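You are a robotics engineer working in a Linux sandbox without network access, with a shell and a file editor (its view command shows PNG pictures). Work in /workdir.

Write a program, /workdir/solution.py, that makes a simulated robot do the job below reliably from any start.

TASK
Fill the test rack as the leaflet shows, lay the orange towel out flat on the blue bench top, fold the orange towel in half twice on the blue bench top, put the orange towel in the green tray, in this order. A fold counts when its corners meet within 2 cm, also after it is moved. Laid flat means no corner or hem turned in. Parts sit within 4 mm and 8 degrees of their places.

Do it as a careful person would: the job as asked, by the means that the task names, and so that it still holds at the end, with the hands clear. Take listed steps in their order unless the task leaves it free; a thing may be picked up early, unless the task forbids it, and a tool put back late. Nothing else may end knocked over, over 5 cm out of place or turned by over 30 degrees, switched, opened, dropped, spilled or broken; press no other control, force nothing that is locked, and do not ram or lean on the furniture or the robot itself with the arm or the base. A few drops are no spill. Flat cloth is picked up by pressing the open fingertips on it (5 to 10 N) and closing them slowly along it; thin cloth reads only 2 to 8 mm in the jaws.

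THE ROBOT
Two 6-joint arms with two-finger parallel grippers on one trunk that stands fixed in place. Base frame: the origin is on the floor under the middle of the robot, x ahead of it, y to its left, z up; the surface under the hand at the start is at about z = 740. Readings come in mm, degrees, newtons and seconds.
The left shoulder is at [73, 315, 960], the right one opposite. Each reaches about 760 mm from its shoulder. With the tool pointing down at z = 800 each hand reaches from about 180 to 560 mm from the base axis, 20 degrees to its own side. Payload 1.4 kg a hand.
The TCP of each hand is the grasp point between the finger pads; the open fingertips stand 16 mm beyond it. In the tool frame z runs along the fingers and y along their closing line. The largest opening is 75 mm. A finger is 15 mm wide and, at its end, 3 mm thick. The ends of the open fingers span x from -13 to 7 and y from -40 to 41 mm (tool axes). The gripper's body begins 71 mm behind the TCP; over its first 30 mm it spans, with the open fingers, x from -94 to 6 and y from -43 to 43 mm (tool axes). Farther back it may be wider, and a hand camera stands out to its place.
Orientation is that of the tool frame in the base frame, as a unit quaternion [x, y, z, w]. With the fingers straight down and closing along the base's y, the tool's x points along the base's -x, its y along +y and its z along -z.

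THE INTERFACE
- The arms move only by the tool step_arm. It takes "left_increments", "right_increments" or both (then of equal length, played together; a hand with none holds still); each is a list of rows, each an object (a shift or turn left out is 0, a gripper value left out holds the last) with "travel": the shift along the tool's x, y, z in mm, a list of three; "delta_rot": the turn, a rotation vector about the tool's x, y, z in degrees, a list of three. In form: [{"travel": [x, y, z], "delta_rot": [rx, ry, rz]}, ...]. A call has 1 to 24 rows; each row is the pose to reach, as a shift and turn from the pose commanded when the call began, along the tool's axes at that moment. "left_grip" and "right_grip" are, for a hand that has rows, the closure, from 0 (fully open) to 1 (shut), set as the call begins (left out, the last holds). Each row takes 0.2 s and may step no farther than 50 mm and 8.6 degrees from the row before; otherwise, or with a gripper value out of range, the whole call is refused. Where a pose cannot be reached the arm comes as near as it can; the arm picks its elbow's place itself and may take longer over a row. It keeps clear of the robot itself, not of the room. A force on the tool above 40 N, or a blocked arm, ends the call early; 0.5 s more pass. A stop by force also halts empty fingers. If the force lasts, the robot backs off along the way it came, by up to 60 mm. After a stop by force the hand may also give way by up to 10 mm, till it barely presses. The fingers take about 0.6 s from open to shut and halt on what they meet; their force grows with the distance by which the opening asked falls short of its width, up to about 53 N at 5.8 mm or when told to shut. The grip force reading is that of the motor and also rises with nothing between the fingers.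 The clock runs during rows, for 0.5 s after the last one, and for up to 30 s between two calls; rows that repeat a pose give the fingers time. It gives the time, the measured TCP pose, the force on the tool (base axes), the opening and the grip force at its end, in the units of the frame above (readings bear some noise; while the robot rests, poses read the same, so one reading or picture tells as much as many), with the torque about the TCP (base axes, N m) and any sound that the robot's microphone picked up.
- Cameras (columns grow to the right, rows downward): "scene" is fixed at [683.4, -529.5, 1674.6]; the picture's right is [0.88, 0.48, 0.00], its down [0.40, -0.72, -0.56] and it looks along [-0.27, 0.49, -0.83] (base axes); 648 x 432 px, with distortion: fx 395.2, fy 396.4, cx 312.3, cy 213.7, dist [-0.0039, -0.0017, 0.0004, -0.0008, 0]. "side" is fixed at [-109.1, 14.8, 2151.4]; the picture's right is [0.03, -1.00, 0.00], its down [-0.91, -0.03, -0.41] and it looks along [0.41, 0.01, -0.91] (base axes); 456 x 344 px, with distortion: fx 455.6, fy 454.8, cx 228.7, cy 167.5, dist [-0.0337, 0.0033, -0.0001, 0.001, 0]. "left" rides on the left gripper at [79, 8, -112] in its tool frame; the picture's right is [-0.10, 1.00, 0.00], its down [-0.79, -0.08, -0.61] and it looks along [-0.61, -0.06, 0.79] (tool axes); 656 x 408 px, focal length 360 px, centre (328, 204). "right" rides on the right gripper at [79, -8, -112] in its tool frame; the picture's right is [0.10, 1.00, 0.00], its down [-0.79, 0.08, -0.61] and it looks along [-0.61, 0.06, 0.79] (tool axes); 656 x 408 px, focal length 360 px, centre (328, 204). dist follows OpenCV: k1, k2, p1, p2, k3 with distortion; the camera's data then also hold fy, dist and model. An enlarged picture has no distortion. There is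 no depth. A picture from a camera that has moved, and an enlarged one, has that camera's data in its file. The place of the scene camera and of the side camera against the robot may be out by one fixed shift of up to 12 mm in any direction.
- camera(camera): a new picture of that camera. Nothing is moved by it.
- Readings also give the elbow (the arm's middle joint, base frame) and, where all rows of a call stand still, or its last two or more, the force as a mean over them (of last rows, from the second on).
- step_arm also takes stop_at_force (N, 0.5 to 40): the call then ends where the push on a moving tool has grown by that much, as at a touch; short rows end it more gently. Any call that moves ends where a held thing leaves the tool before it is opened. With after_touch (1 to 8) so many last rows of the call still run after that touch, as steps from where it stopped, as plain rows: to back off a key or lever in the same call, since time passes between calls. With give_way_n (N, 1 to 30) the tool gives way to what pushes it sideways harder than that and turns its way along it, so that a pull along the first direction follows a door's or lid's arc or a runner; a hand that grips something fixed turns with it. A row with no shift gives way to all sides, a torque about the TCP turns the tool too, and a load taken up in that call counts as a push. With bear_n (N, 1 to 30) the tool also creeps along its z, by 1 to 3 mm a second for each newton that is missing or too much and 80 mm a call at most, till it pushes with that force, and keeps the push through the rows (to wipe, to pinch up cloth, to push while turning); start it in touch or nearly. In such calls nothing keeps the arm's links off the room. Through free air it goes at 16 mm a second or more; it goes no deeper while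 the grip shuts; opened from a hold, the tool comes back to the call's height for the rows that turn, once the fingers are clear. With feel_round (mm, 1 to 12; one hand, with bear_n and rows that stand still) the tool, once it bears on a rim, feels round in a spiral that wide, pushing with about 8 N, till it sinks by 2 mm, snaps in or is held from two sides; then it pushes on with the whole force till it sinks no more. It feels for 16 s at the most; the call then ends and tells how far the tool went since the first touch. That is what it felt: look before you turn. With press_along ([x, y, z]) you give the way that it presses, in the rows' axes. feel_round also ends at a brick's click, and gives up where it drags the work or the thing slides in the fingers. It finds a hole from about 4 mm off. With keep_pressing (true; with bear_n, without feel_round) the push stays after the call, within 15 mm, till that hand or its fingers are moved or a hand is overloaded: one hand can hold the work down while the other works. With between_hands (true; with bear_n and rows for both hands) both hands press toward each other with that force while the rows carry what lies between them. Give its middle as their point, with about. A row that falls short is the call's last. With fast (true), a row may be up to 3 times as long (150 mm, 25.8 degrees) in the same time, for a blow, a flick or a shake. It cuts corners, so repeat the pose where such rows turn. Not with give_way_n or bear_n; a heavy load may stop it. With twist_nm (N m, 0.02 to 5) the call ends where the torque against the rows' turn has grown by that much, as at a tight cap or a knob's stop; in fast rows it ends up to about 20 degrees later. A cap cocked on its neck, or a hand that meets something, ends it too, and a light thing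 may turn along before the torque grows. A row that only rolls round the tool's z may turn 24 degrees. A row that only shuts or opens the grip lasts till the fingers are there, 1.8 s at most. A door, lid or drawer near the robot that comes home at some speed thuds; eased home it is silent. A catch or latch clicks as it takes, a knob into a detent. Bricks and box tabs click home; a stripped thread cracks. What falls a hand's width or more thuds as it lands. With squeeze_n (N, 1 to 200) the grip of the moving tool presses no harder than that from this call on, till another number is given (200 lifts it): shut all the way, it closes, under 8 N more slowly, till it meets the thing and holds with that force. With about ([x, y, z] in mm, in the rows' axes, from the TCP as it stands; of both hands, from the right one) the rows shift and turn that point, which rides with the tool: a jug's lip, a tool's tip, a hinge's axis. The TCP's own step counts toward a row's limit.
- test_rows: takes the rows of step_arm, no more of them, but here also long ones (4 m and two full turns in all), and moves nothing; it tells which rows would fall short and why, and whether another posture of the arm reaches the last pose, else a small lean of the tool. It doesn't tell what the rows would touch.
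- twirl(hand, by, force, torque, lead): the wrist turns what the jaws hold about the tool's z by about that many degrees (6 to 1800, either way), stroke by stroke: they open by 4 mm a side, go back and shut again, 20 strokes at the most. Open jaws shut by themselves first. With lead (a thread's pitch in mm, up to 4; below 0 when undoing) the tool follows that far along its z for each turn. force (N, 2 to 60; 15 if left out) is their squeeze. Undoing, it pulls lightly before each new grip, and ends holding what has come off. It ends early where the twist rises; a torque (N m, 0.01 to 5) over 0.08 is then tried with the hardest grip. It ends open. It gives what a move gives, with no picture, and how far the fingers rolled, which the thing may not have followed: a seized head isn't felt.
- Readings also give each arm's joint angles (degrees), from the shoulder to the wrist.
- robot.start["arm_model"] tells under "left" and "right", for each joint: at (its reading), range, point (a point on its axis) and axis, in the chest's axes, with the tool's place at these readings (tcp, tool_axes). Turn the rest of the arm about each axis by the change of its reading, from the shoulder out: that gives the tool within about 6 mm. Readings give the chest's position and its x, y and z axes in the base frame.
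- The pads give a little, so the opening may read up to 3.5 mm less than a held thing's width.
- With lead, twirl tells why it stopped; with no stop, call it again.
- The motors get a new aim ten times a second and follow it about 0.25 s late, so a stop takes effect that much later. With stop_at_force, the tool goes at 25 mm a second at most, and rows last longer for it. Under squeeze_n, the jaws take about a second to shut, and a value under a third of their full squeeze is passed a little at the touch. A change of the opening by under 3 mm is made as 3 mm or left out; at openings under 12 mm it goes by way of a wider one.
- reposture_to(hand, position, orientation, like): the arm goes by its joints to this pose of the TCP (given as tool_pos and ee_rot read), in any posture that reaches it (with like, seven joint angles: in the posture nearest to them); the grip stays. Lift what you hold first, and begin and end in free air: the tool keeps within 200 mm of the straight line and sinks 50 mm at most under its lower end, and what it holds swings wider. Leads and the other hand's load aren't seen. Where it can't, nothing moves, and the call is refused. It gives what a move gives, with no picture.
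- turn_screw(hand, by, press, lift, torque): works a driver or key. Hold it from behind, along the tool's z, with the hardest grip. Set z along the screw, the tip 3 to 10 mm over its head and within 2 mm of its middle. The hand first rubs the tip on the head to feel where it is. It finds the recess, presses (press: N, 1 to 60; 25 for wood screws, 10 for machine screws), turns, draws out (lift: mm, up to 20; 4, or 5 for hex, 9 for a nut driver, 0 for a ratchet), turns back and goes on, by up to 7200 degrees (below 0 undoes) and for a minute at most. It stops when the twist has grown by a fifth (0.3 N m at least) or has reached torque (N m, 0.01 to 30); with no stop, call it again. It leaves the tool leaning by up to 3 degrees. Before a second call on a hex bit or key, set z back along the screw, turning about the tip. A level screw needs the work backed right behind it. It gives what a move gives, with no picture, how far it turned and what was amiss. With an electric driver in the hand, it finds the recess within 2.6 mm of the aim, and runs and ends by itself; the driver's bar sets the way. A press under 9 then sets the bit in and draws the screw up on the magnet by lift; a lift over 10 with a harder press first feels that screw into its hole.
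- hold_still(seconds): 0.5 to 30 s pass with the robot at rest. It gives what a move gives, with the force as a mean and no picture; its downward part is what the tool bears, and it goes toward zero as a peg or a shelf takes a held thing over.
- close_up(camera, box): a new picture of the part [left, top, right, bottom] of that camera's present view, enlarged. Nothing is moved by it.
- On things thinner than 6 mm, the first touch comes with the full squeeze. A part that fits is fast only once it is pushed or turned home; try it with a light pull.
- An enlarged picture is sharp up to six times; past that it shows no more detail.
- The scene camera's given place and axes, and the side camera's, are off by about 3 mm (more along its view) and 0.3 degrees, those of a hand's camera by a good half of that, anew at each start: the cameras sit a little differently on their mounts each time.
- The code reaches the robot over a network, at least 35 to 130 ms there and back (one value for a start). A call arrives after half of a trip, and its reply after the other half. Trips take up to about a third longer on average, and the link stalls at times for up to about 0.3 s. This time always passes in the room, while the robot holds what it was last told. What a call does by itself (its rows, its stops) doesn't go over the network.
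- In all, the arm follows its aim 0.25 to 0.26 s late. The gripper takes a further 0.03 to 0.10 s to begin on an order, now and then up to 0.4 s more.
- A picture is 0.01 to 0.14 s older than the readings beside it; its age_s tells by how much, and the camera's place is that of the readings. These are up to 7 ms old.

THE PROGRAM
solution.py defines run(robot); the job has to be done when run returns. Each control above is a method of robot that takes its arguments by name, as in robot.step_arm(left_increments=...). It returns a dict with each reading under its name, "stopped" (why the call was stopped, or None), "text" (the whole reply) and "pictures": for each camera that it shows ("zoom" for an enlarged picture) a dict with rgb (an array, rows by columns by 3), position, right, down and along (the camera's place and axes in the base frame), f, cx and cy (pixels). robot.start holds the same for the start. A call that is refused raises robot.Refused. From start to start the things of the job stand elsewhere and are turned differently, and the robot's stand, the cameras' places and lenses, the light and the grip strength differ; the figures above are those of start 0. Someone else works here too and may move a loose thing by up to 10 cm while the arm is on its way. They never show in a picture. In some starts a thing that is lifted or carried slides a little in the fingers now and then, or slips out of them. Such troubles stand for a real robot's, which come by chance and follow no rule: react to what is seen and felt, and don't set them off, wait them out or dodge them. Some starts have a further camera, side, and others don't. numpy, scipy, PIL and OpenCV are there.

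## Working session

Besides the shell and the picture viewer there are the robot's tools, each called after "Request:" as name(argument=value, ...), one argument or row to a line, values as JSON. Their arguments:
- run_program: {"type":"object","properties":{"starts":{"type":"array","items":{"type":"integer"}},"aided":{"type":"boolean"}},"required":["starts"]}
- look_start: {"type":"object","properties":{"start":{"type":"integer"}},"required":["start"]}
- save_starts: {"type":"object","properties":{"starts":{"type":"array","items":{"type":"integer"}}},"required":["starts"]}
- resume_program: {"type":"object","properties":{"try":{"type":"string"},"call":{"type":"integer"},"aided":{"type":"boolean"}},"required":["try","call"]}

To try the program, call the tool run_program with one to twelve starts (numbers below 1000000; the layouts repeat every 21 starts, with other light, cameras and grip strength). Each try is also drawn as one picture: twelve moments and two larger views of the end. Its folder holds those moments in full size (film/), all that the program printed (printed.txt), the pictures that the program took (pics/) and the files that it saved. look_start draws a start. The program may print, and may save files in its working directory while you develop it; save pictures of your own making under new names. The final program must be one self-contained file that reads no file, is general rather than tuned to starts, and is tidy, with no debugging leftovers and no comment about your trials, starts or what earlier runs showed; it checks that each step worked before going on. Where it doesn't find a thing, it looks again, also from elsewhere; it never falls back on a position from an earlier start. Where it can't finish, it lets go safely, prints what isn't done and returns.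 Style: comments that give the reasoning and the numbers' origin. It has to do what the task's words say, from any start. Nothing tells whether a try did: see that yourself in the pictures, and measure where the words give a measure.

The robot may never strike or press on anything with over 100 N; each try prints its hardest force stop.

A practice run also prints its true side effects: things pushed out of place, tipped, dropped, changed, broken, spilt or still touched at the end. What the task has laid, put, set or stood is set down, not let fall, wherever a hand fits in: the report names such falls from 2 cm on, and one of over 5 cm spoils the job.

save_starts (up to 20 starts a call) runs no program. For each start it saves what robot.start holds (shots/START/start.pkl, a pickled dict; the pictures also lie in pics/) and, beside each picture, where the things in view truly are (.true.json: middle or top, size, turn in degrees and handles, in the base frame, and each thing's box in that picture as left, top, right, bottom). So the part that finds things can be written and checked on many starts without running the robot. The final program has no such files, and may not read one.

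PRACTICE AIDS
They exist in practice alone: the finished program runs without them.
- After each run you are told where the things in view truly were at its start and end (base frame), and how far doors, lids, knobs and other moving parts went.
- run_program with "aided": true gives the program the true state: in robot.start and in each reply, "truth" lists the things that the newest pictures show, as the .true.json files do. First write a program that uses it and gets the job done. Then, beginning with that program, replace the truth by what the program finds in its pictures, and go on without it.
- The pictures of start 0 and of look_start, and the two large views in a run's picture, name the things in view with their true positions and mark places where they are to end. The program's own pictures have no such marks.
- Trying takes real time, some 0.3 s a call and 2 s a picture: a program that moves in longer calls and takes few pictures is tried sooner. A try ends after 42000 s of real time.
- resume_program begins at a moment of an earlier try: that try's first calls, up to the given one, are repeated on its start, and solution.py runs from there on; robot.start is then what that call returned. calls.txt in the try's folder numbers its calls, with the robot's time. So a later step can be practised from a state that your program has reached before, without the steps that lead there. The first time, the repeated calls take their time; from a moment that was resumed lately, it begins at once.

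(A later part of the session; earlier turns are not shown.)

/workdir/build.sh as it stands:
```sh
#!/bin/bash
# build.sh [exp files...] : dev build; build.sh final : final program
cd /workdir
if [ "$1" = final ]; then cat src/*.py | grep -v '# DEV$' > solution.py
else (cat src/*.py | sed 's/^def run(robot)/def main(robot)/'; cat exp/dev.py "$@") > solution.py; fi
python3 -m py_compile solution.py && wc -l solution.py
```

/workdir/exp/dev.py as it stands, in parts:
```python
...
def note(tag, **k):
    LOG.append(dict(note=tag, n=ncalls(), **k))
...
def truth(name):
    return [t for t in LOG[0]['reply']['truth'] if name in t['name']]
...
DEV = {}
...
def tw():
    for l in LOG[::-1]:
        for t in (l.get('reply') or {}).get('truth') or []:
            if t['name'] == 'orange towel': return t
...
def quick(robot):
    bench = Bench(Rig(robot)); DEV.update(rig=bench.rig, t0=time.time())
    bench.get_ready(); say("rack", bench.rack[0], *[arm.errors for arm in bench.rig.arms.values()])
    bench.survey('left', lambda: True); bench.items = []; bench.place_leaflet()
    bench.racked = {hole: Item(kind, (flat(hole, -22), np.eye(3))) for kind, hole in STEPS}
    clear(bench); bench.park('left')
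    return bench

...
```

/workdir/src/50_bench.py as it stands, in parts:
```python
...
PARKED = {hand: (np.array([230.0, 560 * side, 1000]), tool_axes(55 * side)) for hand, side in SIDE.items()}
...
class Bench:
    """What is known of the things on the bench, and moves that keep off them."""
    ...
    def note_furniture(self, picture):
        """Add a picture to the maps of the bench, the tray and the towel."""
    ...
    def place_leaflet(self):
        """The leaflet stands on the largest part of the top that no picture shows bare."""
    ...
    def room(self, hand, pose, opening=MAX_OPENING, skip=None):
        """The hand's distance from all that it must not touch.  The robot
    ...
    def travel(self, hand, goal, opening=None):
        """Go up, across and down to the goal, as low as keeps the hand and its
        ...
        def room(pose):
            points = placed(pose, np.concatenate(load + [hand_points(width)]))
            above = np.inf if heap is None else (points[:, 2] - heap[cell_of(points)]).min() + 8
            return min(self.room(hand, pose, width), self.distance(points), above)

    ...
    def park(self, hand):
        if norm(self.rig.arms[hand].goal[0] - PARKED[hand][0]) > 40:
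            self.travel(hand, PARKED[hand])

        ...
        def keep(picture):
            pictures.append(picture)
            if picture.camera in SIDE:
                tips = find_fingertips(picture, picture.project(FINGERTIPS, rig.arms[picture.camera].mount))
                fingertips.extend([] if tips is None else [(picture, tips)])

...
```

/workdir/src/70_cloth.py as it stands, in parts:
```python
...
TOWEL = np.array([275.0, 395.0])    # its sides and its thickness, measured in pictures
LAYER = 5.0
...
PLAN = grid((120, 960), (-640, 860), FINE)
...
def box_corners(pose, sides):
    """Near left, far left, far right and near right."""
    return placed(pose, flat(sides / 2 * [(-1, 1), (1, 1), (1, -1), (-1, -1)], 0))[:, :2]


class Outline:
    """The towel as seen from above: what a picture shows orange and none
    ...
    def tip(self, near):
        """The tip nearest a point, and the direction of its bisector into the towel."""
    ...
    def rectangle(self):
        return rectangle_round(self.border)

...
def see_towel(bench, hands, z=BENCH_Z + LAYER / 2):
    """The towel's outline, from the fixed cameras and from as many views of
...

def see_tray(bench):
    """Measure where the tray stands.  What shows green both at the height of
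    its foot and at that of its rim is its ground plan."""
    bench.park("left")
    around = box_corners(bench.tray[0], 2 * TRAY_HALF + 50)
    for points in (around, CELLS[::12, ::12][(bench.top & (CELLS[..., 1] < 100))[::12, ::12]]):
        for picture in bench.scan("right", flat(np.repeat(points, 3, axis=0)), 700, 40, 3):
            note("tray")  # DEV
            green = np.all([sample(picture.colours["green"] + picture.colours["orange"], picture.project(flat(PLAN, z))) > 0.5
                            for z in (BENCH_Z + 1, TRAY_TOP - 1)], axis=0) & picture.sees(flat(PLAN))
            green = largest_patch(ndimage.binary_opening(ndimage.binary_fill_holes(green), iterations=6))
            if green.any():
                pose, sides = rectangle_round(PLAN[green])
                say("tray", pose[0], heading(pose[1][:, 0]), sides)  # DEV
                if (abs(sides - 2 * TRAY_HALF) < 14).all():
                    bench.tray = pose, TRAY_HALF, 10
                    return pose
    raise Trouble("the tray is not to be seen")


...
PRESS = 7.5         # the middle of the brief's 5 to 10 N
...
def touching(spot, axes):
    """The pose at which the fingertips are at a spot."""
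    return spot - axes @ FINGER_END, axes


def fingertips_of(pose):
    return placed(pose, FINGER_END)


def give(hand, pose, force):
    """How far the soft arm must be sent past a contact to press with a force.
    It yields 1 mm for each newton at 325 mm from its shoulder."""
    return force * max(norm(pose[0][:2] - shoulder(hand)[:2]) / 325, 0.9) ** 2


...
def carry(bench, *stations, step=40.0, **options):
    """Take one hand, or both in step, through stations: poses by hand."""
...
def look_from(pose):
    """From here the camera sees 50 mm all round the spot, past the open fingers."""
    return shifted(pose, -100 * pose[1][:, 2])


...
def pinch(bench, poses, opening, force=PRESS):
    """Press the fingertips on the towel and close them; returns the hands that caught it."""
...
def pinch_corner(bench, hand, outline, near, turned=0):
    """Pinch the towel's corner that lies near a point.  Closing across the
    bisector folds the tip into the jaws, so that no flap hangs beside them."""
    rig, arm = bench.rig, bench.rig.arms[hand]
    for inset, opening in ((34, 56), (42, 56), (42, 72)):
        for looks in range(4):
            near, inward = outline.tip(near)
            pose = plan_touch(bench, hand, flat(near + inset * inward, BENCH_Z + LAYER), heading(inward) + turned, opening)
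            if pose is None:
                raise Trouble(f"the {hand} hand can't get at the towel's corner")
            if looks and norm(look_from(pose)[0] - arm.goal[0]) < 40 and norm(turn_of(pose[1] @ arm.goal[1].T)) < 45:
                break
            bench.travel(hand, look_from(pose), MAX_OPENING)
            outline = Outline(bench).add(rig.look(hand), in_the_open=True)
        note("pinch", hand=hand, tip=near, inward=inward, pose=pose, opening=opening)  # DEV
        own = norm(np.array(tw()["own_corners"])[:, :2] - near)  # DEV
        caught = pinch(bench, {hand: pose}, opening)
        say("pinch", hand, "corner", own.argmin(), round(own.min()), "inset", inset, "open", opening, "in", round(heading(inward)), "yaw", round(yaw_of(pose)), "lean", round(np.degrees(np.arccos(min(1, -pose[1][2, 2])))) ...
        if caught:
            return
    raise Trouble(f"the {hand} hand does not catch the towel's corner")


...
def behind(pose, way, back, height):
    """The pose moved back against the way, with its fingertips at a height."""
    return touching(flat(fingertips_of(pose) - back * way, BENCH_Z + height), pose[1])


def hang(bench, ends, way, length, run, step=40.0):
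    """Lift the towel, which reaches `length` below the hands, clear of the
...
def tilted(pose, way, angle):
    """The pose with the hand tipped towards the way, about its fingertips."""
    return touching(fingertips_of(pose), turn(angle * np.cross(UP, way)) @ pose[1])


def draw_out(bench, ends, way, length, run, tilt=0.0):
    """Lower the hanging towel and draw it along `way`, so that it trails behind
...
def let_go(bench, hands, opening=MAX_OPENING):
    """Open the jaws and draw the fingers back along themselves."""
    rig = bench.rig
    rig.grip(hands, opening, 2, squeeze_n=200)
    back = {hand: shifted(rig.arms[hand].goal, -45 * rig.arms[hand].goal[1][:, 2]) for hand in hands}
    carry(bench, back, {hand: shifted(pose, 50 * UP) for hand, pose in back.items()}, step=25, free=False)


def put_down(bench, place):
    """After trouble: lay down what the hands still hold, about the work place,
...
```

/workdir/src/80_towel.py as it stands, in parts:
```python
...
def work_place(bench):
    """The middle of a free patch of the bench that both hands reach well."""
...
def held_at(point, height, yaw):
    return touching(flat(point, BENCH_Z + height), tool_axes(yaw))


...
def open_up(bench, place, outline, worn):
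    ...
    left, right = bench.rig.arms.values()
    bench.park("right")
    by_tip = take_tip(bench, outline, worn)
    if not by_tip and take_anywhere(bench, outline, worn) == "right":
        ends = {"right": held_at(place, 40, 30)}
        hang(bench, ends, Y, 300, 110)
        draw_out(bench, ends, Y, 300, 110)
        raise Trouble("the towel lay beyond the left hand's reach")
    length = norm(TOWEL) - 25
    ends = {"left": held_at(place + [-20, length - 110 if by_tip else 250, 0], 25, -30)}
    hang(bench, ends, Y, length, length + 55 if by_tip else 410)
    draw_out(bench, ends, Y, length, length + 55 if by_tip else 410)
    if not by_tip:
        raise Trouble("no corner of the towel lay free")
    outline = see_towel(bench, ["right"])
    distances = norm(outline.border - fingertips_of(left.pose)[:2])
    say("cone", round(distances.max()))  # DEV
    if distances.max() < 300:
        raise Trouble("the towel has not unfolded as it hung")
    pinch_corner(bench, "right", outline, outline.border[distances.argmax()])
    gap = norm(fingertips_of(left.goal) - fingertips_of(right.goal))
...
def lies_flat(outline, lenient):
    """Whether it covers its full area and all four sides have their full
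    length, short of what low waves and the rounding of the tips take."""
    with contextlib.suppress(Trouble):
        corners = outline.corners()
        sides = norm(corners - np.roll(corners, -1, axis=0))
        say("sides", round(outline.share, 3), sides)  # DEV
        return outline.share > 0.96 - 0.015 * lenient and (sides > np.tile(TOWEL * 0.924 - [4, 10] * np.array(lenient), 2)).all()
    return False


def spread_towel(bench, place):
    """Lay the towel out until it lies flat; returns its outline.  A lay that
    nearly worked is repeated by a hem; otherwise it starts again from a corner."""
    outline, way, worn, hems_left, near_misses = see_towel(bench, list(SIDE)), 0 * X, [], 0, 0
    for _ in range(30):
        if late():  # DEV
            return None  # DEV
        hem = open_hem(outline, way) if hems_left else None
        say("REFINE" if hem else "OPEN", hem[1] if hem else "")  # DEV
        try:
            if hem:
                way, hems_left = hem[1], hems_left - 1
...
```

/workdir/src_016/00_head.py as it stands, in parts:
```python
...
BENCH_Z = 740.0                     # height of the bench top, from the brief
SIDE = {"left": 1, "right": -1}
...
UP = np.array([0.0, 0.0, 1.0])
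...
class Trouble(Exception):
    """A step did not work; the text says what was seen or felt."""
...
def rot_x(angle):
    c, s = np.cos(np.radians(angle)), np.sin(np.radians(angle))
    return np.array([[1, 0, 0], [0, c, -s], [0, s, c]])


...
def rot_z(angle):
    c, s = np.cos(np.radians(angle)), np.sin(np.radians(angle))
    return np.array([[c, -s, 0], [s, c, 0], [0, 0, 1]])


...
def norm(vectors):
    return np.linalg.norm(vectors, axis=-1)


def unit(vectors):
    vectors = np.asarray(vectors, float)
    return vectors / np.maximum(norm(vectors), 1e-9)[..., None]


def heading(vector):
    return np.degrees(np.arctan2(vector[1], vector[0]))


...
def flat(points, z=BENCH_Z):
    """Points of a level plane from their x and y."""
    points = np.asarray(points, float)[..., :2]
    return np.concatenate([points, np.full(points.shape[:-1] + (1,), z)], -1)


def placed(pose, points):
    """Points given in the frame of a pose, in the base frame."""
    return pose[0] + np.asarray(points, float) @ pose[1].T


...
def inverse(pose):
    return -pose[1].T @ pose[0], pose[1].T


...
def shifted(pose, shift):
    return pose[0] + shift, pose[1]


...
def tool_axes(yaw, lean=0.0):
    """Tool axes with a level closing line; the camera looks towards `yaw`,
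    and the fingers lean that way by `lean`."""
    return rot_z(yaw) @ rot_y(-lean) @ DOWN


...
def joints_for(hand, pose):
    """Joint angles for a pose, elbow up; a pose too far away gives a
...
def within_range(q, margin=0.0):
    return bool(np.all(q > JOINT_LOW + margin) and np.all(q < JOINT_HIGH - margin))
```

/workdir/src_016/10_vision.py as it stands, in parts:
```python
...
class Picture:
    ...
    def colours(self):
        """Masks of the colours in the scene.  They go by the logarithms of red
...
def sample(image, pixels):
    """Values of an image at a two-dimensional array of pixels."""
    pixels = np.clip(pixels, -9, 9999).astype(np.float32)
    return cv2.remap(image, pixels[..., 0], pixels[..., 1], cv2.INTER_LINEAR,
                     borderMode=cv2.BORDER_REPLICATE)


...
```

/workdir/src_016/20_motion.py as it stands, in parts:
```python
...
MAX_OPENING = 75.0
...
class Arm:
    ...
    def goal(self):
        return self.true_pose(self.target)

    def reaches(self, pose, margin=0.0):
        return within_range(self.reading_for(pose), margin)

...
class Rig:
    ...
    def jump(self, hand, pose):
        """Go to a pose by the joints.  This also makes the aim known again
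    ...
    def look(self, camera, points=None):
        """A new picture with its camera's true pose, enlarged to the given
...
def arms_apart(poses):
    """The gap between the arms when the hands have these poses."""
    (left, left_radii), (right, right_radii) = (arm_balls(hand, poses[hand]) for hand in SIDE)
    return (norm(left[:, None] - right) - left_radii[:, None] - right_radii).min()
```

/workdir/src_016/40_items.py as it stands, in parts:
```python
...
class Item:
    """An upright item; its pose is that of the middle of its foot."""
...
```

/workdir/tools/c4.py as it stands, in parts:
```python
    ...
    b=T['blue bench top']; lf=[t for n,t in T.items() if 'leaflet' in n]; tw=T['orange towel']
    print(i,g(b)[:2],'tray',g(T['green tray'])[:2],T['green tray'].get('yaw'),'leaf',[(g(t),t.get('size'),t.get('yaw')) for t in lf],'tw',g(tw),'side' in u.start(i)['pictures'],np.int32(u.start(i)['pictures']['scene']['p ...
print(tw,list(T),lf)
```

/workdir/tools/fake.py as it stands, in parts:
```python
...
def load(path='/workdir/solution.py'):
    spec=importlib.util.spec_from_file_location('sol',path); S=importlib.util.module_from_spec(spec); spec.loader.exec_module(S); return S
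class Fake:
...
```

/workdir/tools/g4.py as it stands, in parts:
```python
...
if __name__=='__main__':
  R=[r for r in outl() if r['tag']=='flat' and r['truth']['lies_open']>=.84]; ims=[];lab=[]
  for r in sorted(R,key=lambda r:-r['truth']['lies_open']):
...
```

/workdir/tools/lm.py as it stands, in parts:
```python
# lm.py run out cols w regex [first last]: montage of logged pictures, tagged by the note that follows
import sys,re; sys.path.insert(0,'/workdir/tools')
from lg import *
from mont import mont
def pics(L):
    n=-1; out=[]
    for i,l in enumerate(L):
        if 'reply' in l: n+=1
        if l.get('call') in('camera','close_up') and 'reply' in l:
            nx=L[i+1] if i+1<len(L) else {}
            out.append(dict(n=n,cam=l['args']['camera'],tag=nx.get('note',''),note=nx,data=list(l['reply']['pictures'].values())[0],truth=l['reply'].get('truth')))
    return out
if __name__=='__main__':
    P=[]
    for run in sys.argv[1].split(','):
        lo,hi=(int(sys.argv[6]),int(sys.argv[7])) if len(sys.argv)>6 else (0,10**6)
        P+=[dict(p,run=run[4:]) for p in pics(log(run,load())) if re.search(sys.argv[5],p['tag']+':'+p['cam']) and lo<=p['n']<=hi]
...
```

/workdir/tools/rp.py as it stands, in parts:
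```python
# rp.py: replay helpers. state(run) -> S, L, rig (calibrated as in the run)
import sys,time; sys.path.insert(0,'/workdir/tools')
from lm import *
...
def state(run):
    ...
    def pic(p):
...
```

```bash
cd /workdir; python3 - <<'E'
p='src/70_cloth.py'; s=open(p).read()
s=s.replace('''sample(picture.colours["green"] + picture.colours["orange"], picture.project(flat(PLAN, z)))''','''sample(picture.colours["green"], picture.project(flat(PLAN, z)))''')
s=s.replace('''def see_tray(bench):''','''def look_over(bench, layers=1):
    """The outline of the towel that lies free; both hands end parked."""
    outline = see_towel(bench, list(SIDE), BENCH_Z + layers * LAYER / 2)
    for hand in SIDE:
        bench.park(hand)
    return outline


def see_tray(bench):''')
open(p,'w').write(s)
p='src/80_towel.py'; s=open(p).read()
s=s.replace('''    length = norm(TOWEL) - 25
    ends = {"left": held_at(place + [-20, length - 110 if by_tip else 250, 0], 25, -30)}
    hang(bench, ends, Y, length, length + 55 if by_tip else 410)
    draw_out(bench, ends, Y, length, length + 55 if by_tip else 410)
''','''    length = norm(TOWEL) - 25 if by_tip else TOWEL[1] - 25
    ends = {"left": held_at(place + [-20, length - 110, 0], 25, -30)}
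    hang(bench, ends, Y, length, length + 30)
    draw_out(bench, ends, Y, length, length + 30)
''')
s=s.replace('''        return outline.share > 0.96 - 0.015 * lenient and (sides > np.tile(TOWEL * 0.924 - [4, 10] * np.array(lenient), 2)).all()
''','''        share, short = (0.945, [25, 40]) if lenient else (0.96, [21, 30])
        return outline.share > share and (sides > np.tile(TOWEL - short, 2)).all()
''')
s=s.replace("see_towel(bench, list(SIDE))","look_over(bench)")
open(p,'w').write(s)
E
cat > src/85_fold.py <<'E'
# ------------------------------------------------------------------ folding

def pose_at(spot, yaw, tilt=0.0, lean=0.0):
    """The pose with the fingertips at a spot; a tilt takes the hand to its right."""
    return touching(spot, rot_z(yaw) @ rot_x(tilt) @ tool_axes(0, lean))


def steady_poses(bench, hand, *stations):
    """Poses for the spot of a pinch and the stations after it, all with the same
    least lean that reaches them: a change of lean on the way would twist the towel."""
    arm = bench.rig.arms[hand]
    for lean in range(0, 45, 2):
        poses = [pose_at(*station, lean=lean) for station in stations]
        needed = poses + [shifted(poses[0], -give(hand, poses[0], PRESS) * UP), look_from(poses[0])]
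        if all(arm.reaches(pose, 1.5) for pose in needed):
            return poses
    raise Trouble(f"the {hand} hand can't reach the towel where it lies")


def look_at_spot(bench, hand, pose, z, back=100):
    """The towel's outline as a hand sees it from just before a pinch.  What
    is left of the hand's errors is then the same in the look and the pinch."""
    bench.travel(hand, shifted(pose, -back * pose[1][:, 2]), MAX_OPENING)
    return Outline(bench, z).add(bench.rig.look(hand), in_the_open=True)


def hem_spot(outline, first, second, inset, shift):
    """The spot inside the middle of a hem, which may be bowed, and the direction
    into the towel.  The hem's corners are near two points, given clockwise."""
    first, second = outline.tip(first)[0], outline.tip(second)[0]
    along, middle = unit(second - first), (first + second) / 2 + shift[:2]
    inward = along[::-1] * [1, -1]
    hem = outline.border[norm(outline.border - middle) < 60]
    if not len(hem):
        raise Trouble("the towel's hem is not straight")
    hem = hem[abs((hem - middle) @ along).argmin()]
    say("hem", first, second, "bow", round((hem - middle) @ inward), "true", np.int32(tw()["own_corners"]).tolist())  # DEV
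    return middle + ((hem - middle) @ inward + inset) * inward, inward


def fold_lengthwise(bench, place, outline, shift):
    """Lift the flat towel by the middles of its short hems and lay it down
    with the fold ahead.  Its own weight then brings the corners together."""
    poses, ends = {}, {}
    for (hand, side), corners in zip(SIDE.items(), outline.corners().reshape(2, 2, 2)):
        view = outline
        for looks in range(2):
            spot, inward = hem_spot(view, *corners, 22, shift * X)
            poses[hand], ends[hand] = steady_poses(
                bench, hand, (flat(spot, BENCH_Z + LAYER), heading(inward)),
                (flat([place[0] + 20, spot[1] + 2 * side], BENCH_Z + 20), -90 * side))
            if not looks:
                view = look_at_spot(bench, hand, poses[hand], BENCH_Z + LAYER / 2)
    if len(pinch(bench, poses, 56)) < 2:
        raise Trouble("the hands do not catch the towel's hems")
    after_pinch(bench, poses)  # DEV
    hang(bench, ends, X, 135, 190, step=20)
    draw_out(bench, ends, X, 135, 190)
    let_go(bench, list(SIDE), 56)


def packet_place(bench, x, yaw, tilt):
    """Where the second fold is to lie: as far right as the tilted left hand has room."""
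    for y in range(-140, 200, 10):
        pose = pose_at(np.array([x, y, BENCH_Z + 30]), yaw, tilt)
        if all(bench.rig.arms["left"].reaches(end, 3) and bench.room("left", end, 45) > 10 for end in (pose, look_from(pose))):
            return fingertips_of(pose)
    raise Trouble("there is no room for the second fold")


def fold_across(bench, place, outline, shift, inset, opening, force, tilt):
    """Lift the strip by its middle and lay it down with the fold to the right."""
    corners, yaw = outline.corners()[[3, 0]], -25
    end, way = packet_place(bench, place[0] - 120 + inset, yaw, tilt), -rot_z(yaw)[:, 1]
    for looks in range(2):
        spot, inward = hem_spot(outline, *corners, inset, shift * Y)
        pose, last = steady_poses(bench, "left", (flat(spot, BENCH_Z + 2 * LAYER), heading(inward)), (end, yaw, tilt))
        if not looks:
            outline = look_at_spot(bench, "left", pose, BENCH_Z + LAYER, 170)
    if not pinch(bench, {"left": pose}, opening, force):
        raise Trouble("the left hand does not catch the folded towel")
    after_pinch(bench, ["left"])  # DEV
    ends = {"left": tilted(last, way, -tilt)}
    hang(bench, ends, way, 210, 300, step=25)
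    draw_out(bench, ends, way, 210, 300, tilt)
    let_go(bench, ["left"], 40)


def move_packet(bench, outline, tray, tilt, last_tilt, opening):
    """Take the packet by its second fold, with one finger on the bench beyond it
    so that all layers are caught, and lay it down in the tray."""
    end, way = placed(tray, np.array([0, -87, 34])), -tray[1][:, 1]
    for looks in range(2):
        box, sides = outline.rectangle()
        local = placed(inverse(box), flat(outline.border))
        fold = local[abs(local[:, 0]) < 12, 1].min()
        spot = placed(box, [0, fold - 8, 0] + opening / 2 * rot_x(tilt)[:, 1])
        pose, last = steady_poses(bench, "right", (spot, heading(box[1][:, 0]), tilt), (end, heading(tray[1][:, 0]), last_tilt))
        if not looks:
            outline = look_at_spot(bench, "right", pose, BENCH_Z + 2 * LAYER, 150)
    say("packet", box[0], sides, "spot", spot)  # DEV
    if not pinch(bench, {"right": pose}, opening):
        raise Trouble("the right hand does not catch the folded towel")
    after_pinch(bench, ["right"])  # DEV
    back = -box[1][:, 1]
    carry(bench, {"right": behind(pose, back, 60, 130)}, {"right": behind(pose, back, 110, 230)}, step=25, free=False)
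    carry(bench, {"right": behind(last, way, 270, 225)}, step=25, free=False)
    draw_out(bench, {"right": last}, way, 195, 270)
    let_go(bench, ["right"], 45)


E
cat > exp/t5.py <<'E'

import os, random
R = random.Random(os.urandom(4))
def corners(): return np.array(tw()['own_corners'])
def pairs():
    c = corners(); return 'pairs', [np.int32((c[a] - c[b])[:2]).tolist() for a, b in ((0, 3), (1, 2), (0, 1), (3, 2))]
def spread_of():
    c = corners()[:, :2]; return round(norm(c[:, None] - c).max())
def report(bench, o, tag):
    r, sides = o.rectangle(); note('look-' + tag); snap(tag); c = corners()
    say('RECT', tag, r[0][:2], round(heading(r[1][:, 0])), sides, 'area', round(o.share, 3), 'true', np.int32(norm(c - np.roll(c, -1, 0))), tw()['lies_open'], *(pairs() + ('max', spread_of()) if tag != 'flat' else ()))
def after_pinch(bench, hands):
    for h in hands: bench.rig.look(h); note('pinched')
    snap('took')
def peek(bench, hand, point, yaws, tag):
    for yaw in yaws:
        for lean in (20, 28, 36):
            pose = shifted(touching(flat(point), tool_axes(yaw, lean)), 0); pose = shifted(pose, -70 * pose[1][:, 2] + 25 * UP)
            if bench.rig.arms[hand].reaches(pose, 2) and bench.room(hand, pose) > 10:
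                bench.travel(hand, pose, 75); bench.rig.look(hand); note('peek-' + tag); break
def late(): return time.time() - DEV['t0'] > DEV['limit']
def trouble(t): say('TROUBLE', t if isinstance(t, Trouble) else traceback.format_exc()[-600:])
def within(idx, lim): return all(norm(np.array(pairs()[1][k], float)) < lim for k in idx)
def folds(bench, place, o):
    shift = R.choice([0, 2, 4]); say('FOLD1', shift)
    fold_lengthwise(bench, place, o, shift); o = look_over(bench, 2); report(bench, o, 'fold1'); keep('fold1', o=o, place=place)
    if not within((0, 1), 45): return
    v = R.choice([35, 68, 100]), R.choice([48, 56]), R.choice([7.5, 13]), 55; say('FOLD2', *v)
    fold_across(bench, place, o, 0, *v); o = look_over(bench, 4); report(bench, o, 'fold2'); keep('fold2', o=o, place=place)
    peek(bench, 'left', box_corners(*o.rectangle())[0], [-60], 'fold2')
    if not within(range(4), 60): return
    tray = see_tray(bench); say('true tray', truth('green tray'))
    v = R.choice([(15, 0), (30, 15), (30, 30)]) + (R.choice([56, 70]),); say('MOVE', *v); DEV['mid'] = tray[0] + [0, 100, 60]
    move_packet(bench, o, tray, *v); o = look_over(bench, 5); report(bench, o, 'tray')
def towel(bench):
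    try: see_tray(bench); bench.park('right')
    except Exception as t: trouble(t)
    place = work_place(bench); DEV['place'] = place; say('place', place)
    while not late():
        DEV['mid'] = place + 60 * UP
        try:
            o = spread_towel(bench, place)
            if o: keep('flat', o=o, place=place); folds(bench, place, o)
        except Exception as t:
            trouble(t); put_down(bench, place)
def main(robot):
    bench = quick(robot); DEV.update(bench=bench, limit=4500)
    keep('racked'); towel(bench)
E
cat > tools/c11.py <<'E'
from rp import *
# kinematic dry run of exp/t5 with synthetic outlines: c11.py LAYOUTS
from fake import Fake
import traceback,os,u
os.makedirs('/tmp/fake',exist_ok=True)
for s in map(int,sys.argv[1:]):
    os.chdir('/workdir'); S,L,rig,P,pic,r=state(f'009_start{s}'); b=S.Bench(rig); b.rack=(r,S.rot_z(0))
    n=int(re.findall(r'\[(\d+) \d+s\] items',open(f'runs/009_start{s}/say.txt').read())[0]); os.chdir('/tmp/fake')
    for p in P:
        if p['n']<=n and p['data']['f']<600: b.note_furniture(pic(p))
    b.place_leaflet(); tray=(S.flat(r+[185,-20,0]),np.eye(3)); b.tray=(tray,S.TRAY_HALF,10); S.see_tray=lambda b:tray; S.truth=lambda n:0
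    place=S.work_place(b); print('==',s,place,tray[0],'leaflet',b.leaflet[0][0])
    b.racked={hole:S.Item(kind,(S.flat(hole,-22),np.eye(3))) for kind,hole in S.STEPS}
    S.note=lambda *a,**k:None
    o0=S.Outline(b).add(pic([p for p in P if p['cam']=='scene'][0]))
    f=Fake(s,S); rig.robot=f; S.ncalls=lambda:0; S.tw=lambda:dict(own_corners=np.zeros((4,3)),lies_open=0)
    S.keep=lambda *a,**k:None
    for h in S.SIDE: rig.jump(h,S.PARKED[h])
    S.holds_cloth=lambda a:True; cur=[o0.border]; real=S.Outline.add
    class Pic:
        def project(s,p): return np.stack(np.meshgrid(np.arange(p.shape[1]),np.arange(p.shape[0])),-1).astype(float)
        def sees(s,p): return np.ones(p.shape[:2],bool)
    def add(self,_,in_the_open=False):
        m=cv2.fillPoly(np.zeros(S.PLAN.shape[:2],np.float32),[np.int32((np.array(cur[0])[:,:2]-S.PLAN[0,0])[:,::-1]/2)],1); p=Pic(); p.colours=dict(orange=m,bench=1-m,green=0*m); p.smooth=np.ones(m.shape+(3,),np.float32); return real(self,p)
    S.Outline.add=add; rig.look=lambda *a:Pic()
    def show(tag): print('  ',tag,[(np.int32(S.fingertips_of(a.goal)).tolist(),round(np.degrees(np.arccos(min(1,-a.goal[1][2,2]))))) for a in rig.arms.values()],round(S.arms_apart({h:a.goal for h,a in rig.arms.items()})),[round(b.room(h,a.goal,0)) for h,a in rig.arms.items()],round(f.t))
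    def rect(c,a,d,yaw=0): return c[:2]+(np.array([(-1,-1),(1,-1),(1,1),(-1,1)])*[a/2,d/2])@S.rot_z(yaw)[:2,:2].T
    stage=[0]; mode=['']; opens=[0]; done=[0]
    def say(*a):
        w=a[0].split()[0]
        if w in('FOLD1','FOLD2','MOVE','OPEN','REFINE'): mode[0]=w; mode[1:]=a[1:]; stage[0]=0; opens[0]+=w=='OPEN'
        if w in('FOLD1','FOLD2','MOVE','OPEN','REFINE','TROUBLE','tips'): print(*a)
        if w=='TROUBLE':
            if 'beyond the left' in str(a[1]): done[0]+=1
            else: raise SystemExit
    S.say=say
    def snap(tag):
        if tag in('hang','laid','took'): show(tag)
        l,rr=[S.fingertips_of(a.goal)[:2] for a in rig.arms.values()]
        if tag=='laid':
            stage[0]+=1
            if mode[0]=='OPEN' and done[0]: done[0]+=1; cur[0]=rect(place,200,300)
            elif mode[0]=='OPEN' and stage[0]==1: cur[0]=l+np.array([(0,20),(70,-330),(0,-440),(-70,-330)])
            elif mode[0]=='OPEN' and stage[0]==2: cur[0]=l+np.array([(0,20),(0,-450),(-210,-290),(0,-10)])
            elif mode[0]=='OPEN': cur[0]=rect(place,240,385)
            elif mode[0]=='REFINE': cur[0]=rect(place,275,395)
            elif mode[0]=='FOLD1': cur[0]=rect(np.array([l[0]-55,place[1]]),140,395)
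            elif mode[0]=='FOLD2': cur[0]=rect(l+S.rot_z(-25)[:2,:2]@[68-mode[1],85],140,200,-25)
            elif mode[0]=='MOVE': cur[0]=rect(rr+[0,85],140,200); done[0]+=1
    S.snap=snap; S.DEV.update(bench=b,t0=time.time(),limit=1e9); S.late=lambda:done[0]>=2
    try: S.towel(b)
    except (Exception,SystemExit): print(traceback.format_exc()[-700:])
    print(f.t)
E
./build.sh exp/t5.py; cd tools; time python3 c11.py 1 13 3
```

```text
2386 solution.py
== 1 [510.  25. 740.] [ 629.3 -350.1  740. ] leaflet [764.6  21.  740. ]
OPEN 
   hang [([490, -115, 1226], 74), ([228, -558, 984], 0)] 360 [350, 145] 36
   laid [([490, 371, 765], 0), ([228, -558, 984], 0)] 523 [35, 145] 47
   hang [([357, 277, 994], 0), ([357, -157, 994], 2)] 216 [166, 162] 76
   laid [([627, 279, 765], 12), ([627, -159, 764], 18)] 229 [34, 33] 81
tips [([624, 266], 18, 0.28), ([624, -170], 454, 1.0), ([416, -12], 364, 1.0)]
   hang [([697, 213, 1019], 52), ([697, -163, 1019], 54)] 229 [137, 102] 111
   laid [([407, 217, 780], 0), ([407, -167, 780], 0)] 184 [50, 50] 118
REFINE [1. 0. 0.]
   hang [([322, 212, 1020], 4), ([322, -162, 1020], 4)] 220 [154, 178] 181
   laid [([612, 215, 780], 12), ([612, -165, 779], 14)] 227 [49, 43] 186
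FOLD1 2
   took [([511, 200, 760], 0), ([511, -152, 759], 0)] 114 [30, 30] 231
   hang [([339, 202, 905], 0), ([339, -154, 905], 0)] 118 [108, 108] 235
   laid [([530, 201, 760], 0), ([530, -154, 760], 0)] 118 [30, 30] 238
FOLD2 100 56 7.5 55
TROUBLE there is no room for the second fold
e is no room for the second fold

During handling of the above exception, another exception occurred:

Traceback (most recent call last):
  File "/workdir/tools/c11.py", line 51, in <module>
    try: S.towel(b)
         ~~~~~~~^^^
  File "/workdir/solution.py", line 2383, in towel
    trouble(t); put_down(bench, place)
    ~~~~~~~^^^
  File "/workdir/solution.py", line 2360, in trouble
    def trouble(t): say('TROUBLE', t if isinstance(t, Trouble) else traceback.format_exc()[-600:])
                    ~~~^^^^^^^^^^^^^^^^^^^^^^^^^^^^^^^^^^^^^^^^^^^^^^^^^^^^^^^^^^^^^^^^^^^^^^^^^^^
  File "/workdir/tools/c11.py", line 35, in say
    else: raise SystemExit
          ^^^^^^^^^^^^^^^^
SystemExit

257.99999999999994
== 13 [395. 225. 740.] [ 428.5 -149.7  740. ] leaflet [616.3  72.8 740. ]
OPEN 
   hang [([375, 85, 1226], 50), ([228, -558, 984], 0)] 457 [240, 147] 30
   laid [([374, 571, 765], 0), ([228, -558, 984], 0)] 532 [35, 147] 40
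   hang [([242, 477, 995], 0), ([242, 42, 995], 10)] 198 [132, 146] 68
   laid [([512, 479, 765], 0), ([512, 40, 764], 16)] 240 [35, 33] 73
tips [([510, 466], 11, 0.46), ([510, 30], 447, 1.0), ([302, 188], 357, 1.0)]
   hang [([582, 413, 1020], 30), ([582, 37, 1020], 54)] 238 [83, 92] 104
   laid [([292, 416, 780], 0), ([292, 33, 779], 0)] 183 [48, 33] 111
REFINE [1. 0. 0.]
   hang [([207, 413, 1019], 12), ([207, 36, 1020], 12)] 163 [58, 153] 171
   laid [([497, 416, 780], 0), ([497, 33, 779], 6)] 225 [50, 40] 176
FOLD1 0
   took [([394, 400, 760], 0), ([394, 47, 759], 0)] 114 [30, 30] 220
   hang [([225, 401, 905], 0), ([224, 45, 905], 0)] 118 [42, 57] 225
   laid [([415, 402, 760], 0), ([415, 46, 760], 0)] 118 [30, 30] 228
FOLD2 100 56 7.5 55
TROUBLE there is no room for the second fold
e is no room for the second fold

During handling of the above exception, another exception occurred:

Traceback (most recent call last):
  File "/workdir/tools/c11.py", line 51, in <module>
    try: S.towel(b)
         ~~~~~~~^^^
  File "/workdir/solution.py", line 2383, in towel
    trouble(t); put_down(bench, place)
    ~~~~~~~^^^
  File "/workdir/solution.py", line 2360, in trouble
    def trouble(t): say('TROUBLE', t if isinstance(t, Trouble) else traceback.format_exc()[-600:])
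                    ~~~^^^^^^^^^^^^^^^^^^^^^^^^^^^^^^^^^^^^^^^^^^^^^^^^^^^^^^^^^^^^^^^^^^^^^^^^^^^
  File "/workdir/tools/c11.py", line 35, in say
    else: raise SystemExit
          ^^^^^^^^^^^^^^^^
SystemExit

248.7999999999999
== 3 [395.  75. 740.] [ 479.  -301.3  740. ] leaflet [647.6 -38.5 740. ]
OPEN 
   hang [([375, -65, 1226], 60), ([228, -558, 984], 0)] 342 [287, 145] 31
   laid [([375, 421, 764], 0), ([228, -558, 984], 0)] 526 [35, 145] 41
   hang [([242, 327, 995], 4), ([242, -107, 994], 0)] 214 [70, 108] 67
   laid [([512, 328, 764], 0), ([512, -108, 764], 0)] 216 [35, 35] 72
tips [([510, 316], 14, 0.4), ([510, -120], 450, 1.0), ([302, 38], 359, 1.0)]
   hang [([582, 263, 1020], 32), ([582, -113, 1019], 40)] 221 [92, 127] 102
   laid [([292, 266, 780], 0), ([292, -116, 780], 0)] 182 [50, 45] 108
REFINE [1. 0. 0.]
   hang [([207, 263, 1019], 20), ([207, -113, 1019], 6)] 244 [44, 122] 164
   laid [([497, 265, 780], 0), ([497, -115, 780], 0)] 216 [50, 43] 169
FOLD1 4
   took [([398, 250, 760], 0), ([398, -101, 759], 0)] 114 [30, 30] 215
   hang [([224, 252, 905], 0), ([225, -104, 905], 0)] 118 [52, 65] 219
   laid [([415, 252, 760], 0), ([415, -103, 760], 0)] 118 [30, 30] 223
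FOLD2 35 56 7.5 55
TROUBLE there is no room for the second fold
e is no room for the second fold

During handling of the above exception, another exception occurred:

Traceback (most recent call last):
  File "/workdir/tools/c11.py", line 51, in <module>
    try: S.towel(b)
         ~~~~~~~^^^
  File "/workdir/solution.py", line 2383, in towel
    trouble(t); put_down(bench, place)
    ~~~~~~~^^^
  File "/workdir/solution.py", line 2360, in trouble
    def trouble(t): say('TROUBLE', t if isinstance(t, Trouble) else traceback.format_exc()[-600:])
                    ~~~^^^^^^^^^^^^^^^^^^^^^^^^^^^^^^^^^^^^^^^^^^^^^^^^^^^^^^^^^^^^^^^^^^^^^^^^^^^
  File "/workdir/tools/c11.py", line 35, in say
    else: raise SystemExit
          ^^^^^^^^^^^^^^^^
SystemExit

242.7999999999999
real	0m16.038s
user	0m15.823s
sys	0m0.513s
```

```bash
cd /workdir/tools; cat > h1.py <<'E'
from rp import *
S=load()
for hand,sgn,yaws in (('left',1,(0,-25,-45,-65)),('left',-1,(0,25)),('right',1,(0,-25,20))):
  for yaw in yaws:
    for tilt in (35,45,55,65):
        out=[]
        for x in (310,375,440,490):
            ys=[y for y in range(-200,400,10) if all(S.within_range(S.joints_for(hand,e),3) for p in [S.pose_at(np.array([x,y,770.]),yaw,sgn*tilt)] for e in (p,S.shifted(p,-45*p[1][:,2])))]
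            out.append((min(ys),max(ys)) if ys else None)
        print(hand,sgn,yaw,tilt,out)
E
python3 h1.py
```

```text
left 1 0 35 [(130, 390), (170, 390), (220, 390), (290, 390)]
left 1 0 45 [(190, 390), (220, 390), (270, 390), (330, 390)]
left 1 0 55 [(250, 390), (280, 390), (320, 390), (370, 390)]
left 1 0 65 [(310, 390), (340, 390), (380, 390), None]
left 1 -25 35 [(50, 390), (70, 390), (110, 390), (150, 390)]
left 1 -25 45 [(100, 390), (110, 390), (140, 390), (160, 390)]
left 1 -25 55 [(150, 390), (150, 390), (170, 390), (190, 390)]
left 1 -25 65 [(200, 390), (200, 390), (210, 390), (220, 390)]
left 1 -45 35 [(-20, 390), (0, 390), (30, 390), (60, 390)]
left 1 -45 45 [(10, 390), (20, 390), (40, 390), (70, 390)]
left 1 -45 55 [(50, 370), (50, 390), (50, 390), (70, 390)]
left 1 -45 65 [(100, 370), (90, 390), (80, 390), (90, 390)]
left 1 -65 35 [(-90, 330), (-70, 390), (-40, 390), (-10, 390)]
left 1 -65 45 [(-80, 290), (-70, 370), (-50, 390), (-30, 390)]
left 1 -65 55 [(-60, 280), (-60, 310), (-50, 390), (-30, 390)]
left 1 -65 65 [(-20, 270), (-50, 300), (-40, 360), (-30, 390)]
left -1 0 35 [(-200, 390), (-200, 390), (-160, 380), (-70, 310)]
left -1 0 45 [(-200, 390), (-200, 380), (-200, 330), (-120, 270)]
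left -1 0 55 [(-200, 350), (-200, 320), (-200, 280), (-160, 230)]
left -1 0 65 [(-200, 290), (-200, 260), (-200, 220), (-190, 190)]
left -1 25 35 [(-200, 390), (-200, 390), (-200, 390), (-180, 390)]
left -1 25 45 [(-200, 390), (-200, 390), (-200, 390), (-200, 390)]
left -1 25 55 [(-200, 390), (-200, 390), (-200, 390), (-200, 390)]
left -1 25 65 [(-200, 390), (-200, 390), (-200, 390), (-200, 380)]
right 1 0 35 [(-200, 280), (-200, 230), (-200, 160), (-200, 70)]
right 1 0 45 [(-200, 320), (-200, 270), (-200, 200), (-200, 120)]
right 1 0 55 [(-200, 340), (-200, 300), (-200, 230), (-200, 160)]
right 1 0 65 [(-200, 360), (-200, 320), (-200, 260), (-190, 190)]
right 1 -25 35 [(-200, 320), (-200, 280), (-200, 230), (-200, 180)]
right 1 -25 45 [(-200, 360), (-200, 320), (-200, 280), (-200, 230)]
right 1 -25 55 [(-200, 390), (-200, 360), (-200, 310), (-200, 270)]
right 1 -25 65 [(-200, 390), (-200, 380), (-200, 330), (-200, 290)]
right 1 20 35 [(-200, 220), (-200, 150), (-200, 50), None]
right 1 20 45 [(-200, 250), (-200, 180), (-170, 60), None]
right 1 20 55 [(-200, 270), (-200, 200), (-90, 70), None]
right 1 20 65 [(-190, 290), (-120, 230), (0, 50), None]
```

```bash
cd /workdir; python3 - <<'E'
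p='src/85_fold.py'; s=open(p).read()
s=s.replace("range(-140, 200, 10)","range(0, 300, 10)").replace('''for end in (pose, look_from(pose))):''','''
               for end in (pose, shifted(pose, -45 * pose[1][:, 2]))):''').replace("> 10 \n","> 10\n").replace("[[3, 0]], -25","[[3, 0]], -35").replace("210, 300","210, 280")
open(p,'w').write(s)
E
sed -i 's/rot_z(-25)/rot_z(-35)/; s/140,200,-25/140,200,-35/' tools/c11.py; ./build.sh exp/t5.py; cd tools; time python3 c11.py 1 13 3 0 2 4 | grep -A14 -E '==|FOLD2' | grep -vE 'tips|REFINE' | awk '/==/{print; p=0} /FOLD2/{p=1} p' | cut -c1-150
```

```text
2387 solution.py
== 1 [510.  25. 740.] [ 629.3 -350.1  740. ] leaflet [764.6  21.  740. ]
FOLD2 100 56 13 55
   took [([504, 23, 764], 10), ([228, -558, 984], 0)] 409 [34, 145] 277
   hang [([650, 349, 980], 36), ([228, -558, 984], 0)] 522 [201, 145] 283
   laid [([490, 119, 769], 56), ([228, -558, 984], 0)] 358 [37, 145] 288
MOVE 30 30 56
   took [([499, 352, 830], 20), ([462, 137, 769], 41)] 153 [99, 35] 323
   hang [([499, 352, 830], 20), ([629, -167, 965], 41)] 445 [99, 140] 331
   laid [([499, 352, 830], 20), ([629, -437, 774], 41)] 515 [99, 18] 336
OPEN 
   hang [([228, 558, 984], 0), ([510, -84, 1070], 34)] 490 [145, 274] 377
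   laid [([228, 558, 984], 0), ([509, 25, 780], 16)] 405 [145, 49] 383
Trying again: the towel lay beyond the left hand's reach.
TROUBLE the towel lay beyond the left hand's reach
412.7999999999997
== 13 [395. 225. 740.] [ 428.5 -149.7  740. ] leaflet [616.3  72.8 740. ]
FOLD2 35 48 7.5 55
TROUBLE there is no room for the second fold
e is no room for the second fold

During handling of the above exception, another exception occurred:

Traceback (most recent call last):
  File "/workdir/tools/c11.py", line 51, in <module>
    try: S.towel(b)
         ~~~~~~~^^^
  File "/workdir/solution.py", line 2384, in towel
    trouble(t); put_down(bench, place)
    ~~~~~~~^^^
  File "/workdir/solution.py", line 2361, in trouble
    def trouble(t): say('TROUBLE', t if isinstance(t, Trouble) else traceback.format_exc()[-600:])
--
== 3 [395.  75. 740.] [ 479.  -301.3  740. ] leaflet [647.6 -38.5 740. ]
FOLD2 68 48 7.5 55
TROUBLE there is no room for the second fold
e is no room for the second fold

During handling of the above exception, another exception occurred:

Traceback (most recent call last):
  File "/workdir/tools/c11.py", line 51, in <module>
    try: S.towel(b)
         ~~~~~~~^^^
  File "/workdir/solution.py", line 2384, in towel
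    trouble(t); put_down(bench, place)
    ~~~~~~~^^^
  File "/workdir/solution.py", line 2361, in trouble
    def trouble(t): say('TROUBLE', t if isinstance(t, Trouble) else traceback.format_exc()[-600:])Traceback (most recent call last):
  File "/workdir/tools/c11.py", line 7, in <module>
    os.chdir('/workdir'); S,L,rig,P,pic,r=state(f'009_start{s}'); b=S.Bench(rig); b.rack=(r,S.rot_z(0))
                                          ~~~~~^^^^^^^^^^^^^^^^^
  File "/workdir/tools/rp.py", line 6, in state
    S=load(); L=log(run,S); rig=S.Rig(Replay(L))
                ~~~^^^^^^^
  File "/workdir/tools/lg.py", line 11, in log
    U.S=S; L=U(open(f'/workdir/runs/{run}/log.pkl','rb')).load()
               ~~~~^^^^^^^^^^^^^^^^^^^^^^^^^^^^^^^^^^^^^
FileNotFoundError: [Errno 2] No such file or directory: '/workdir/runs/009_start0/log.pkl'

real	0m16.656s
user	0m16.788s
sys	0m0.336s
```

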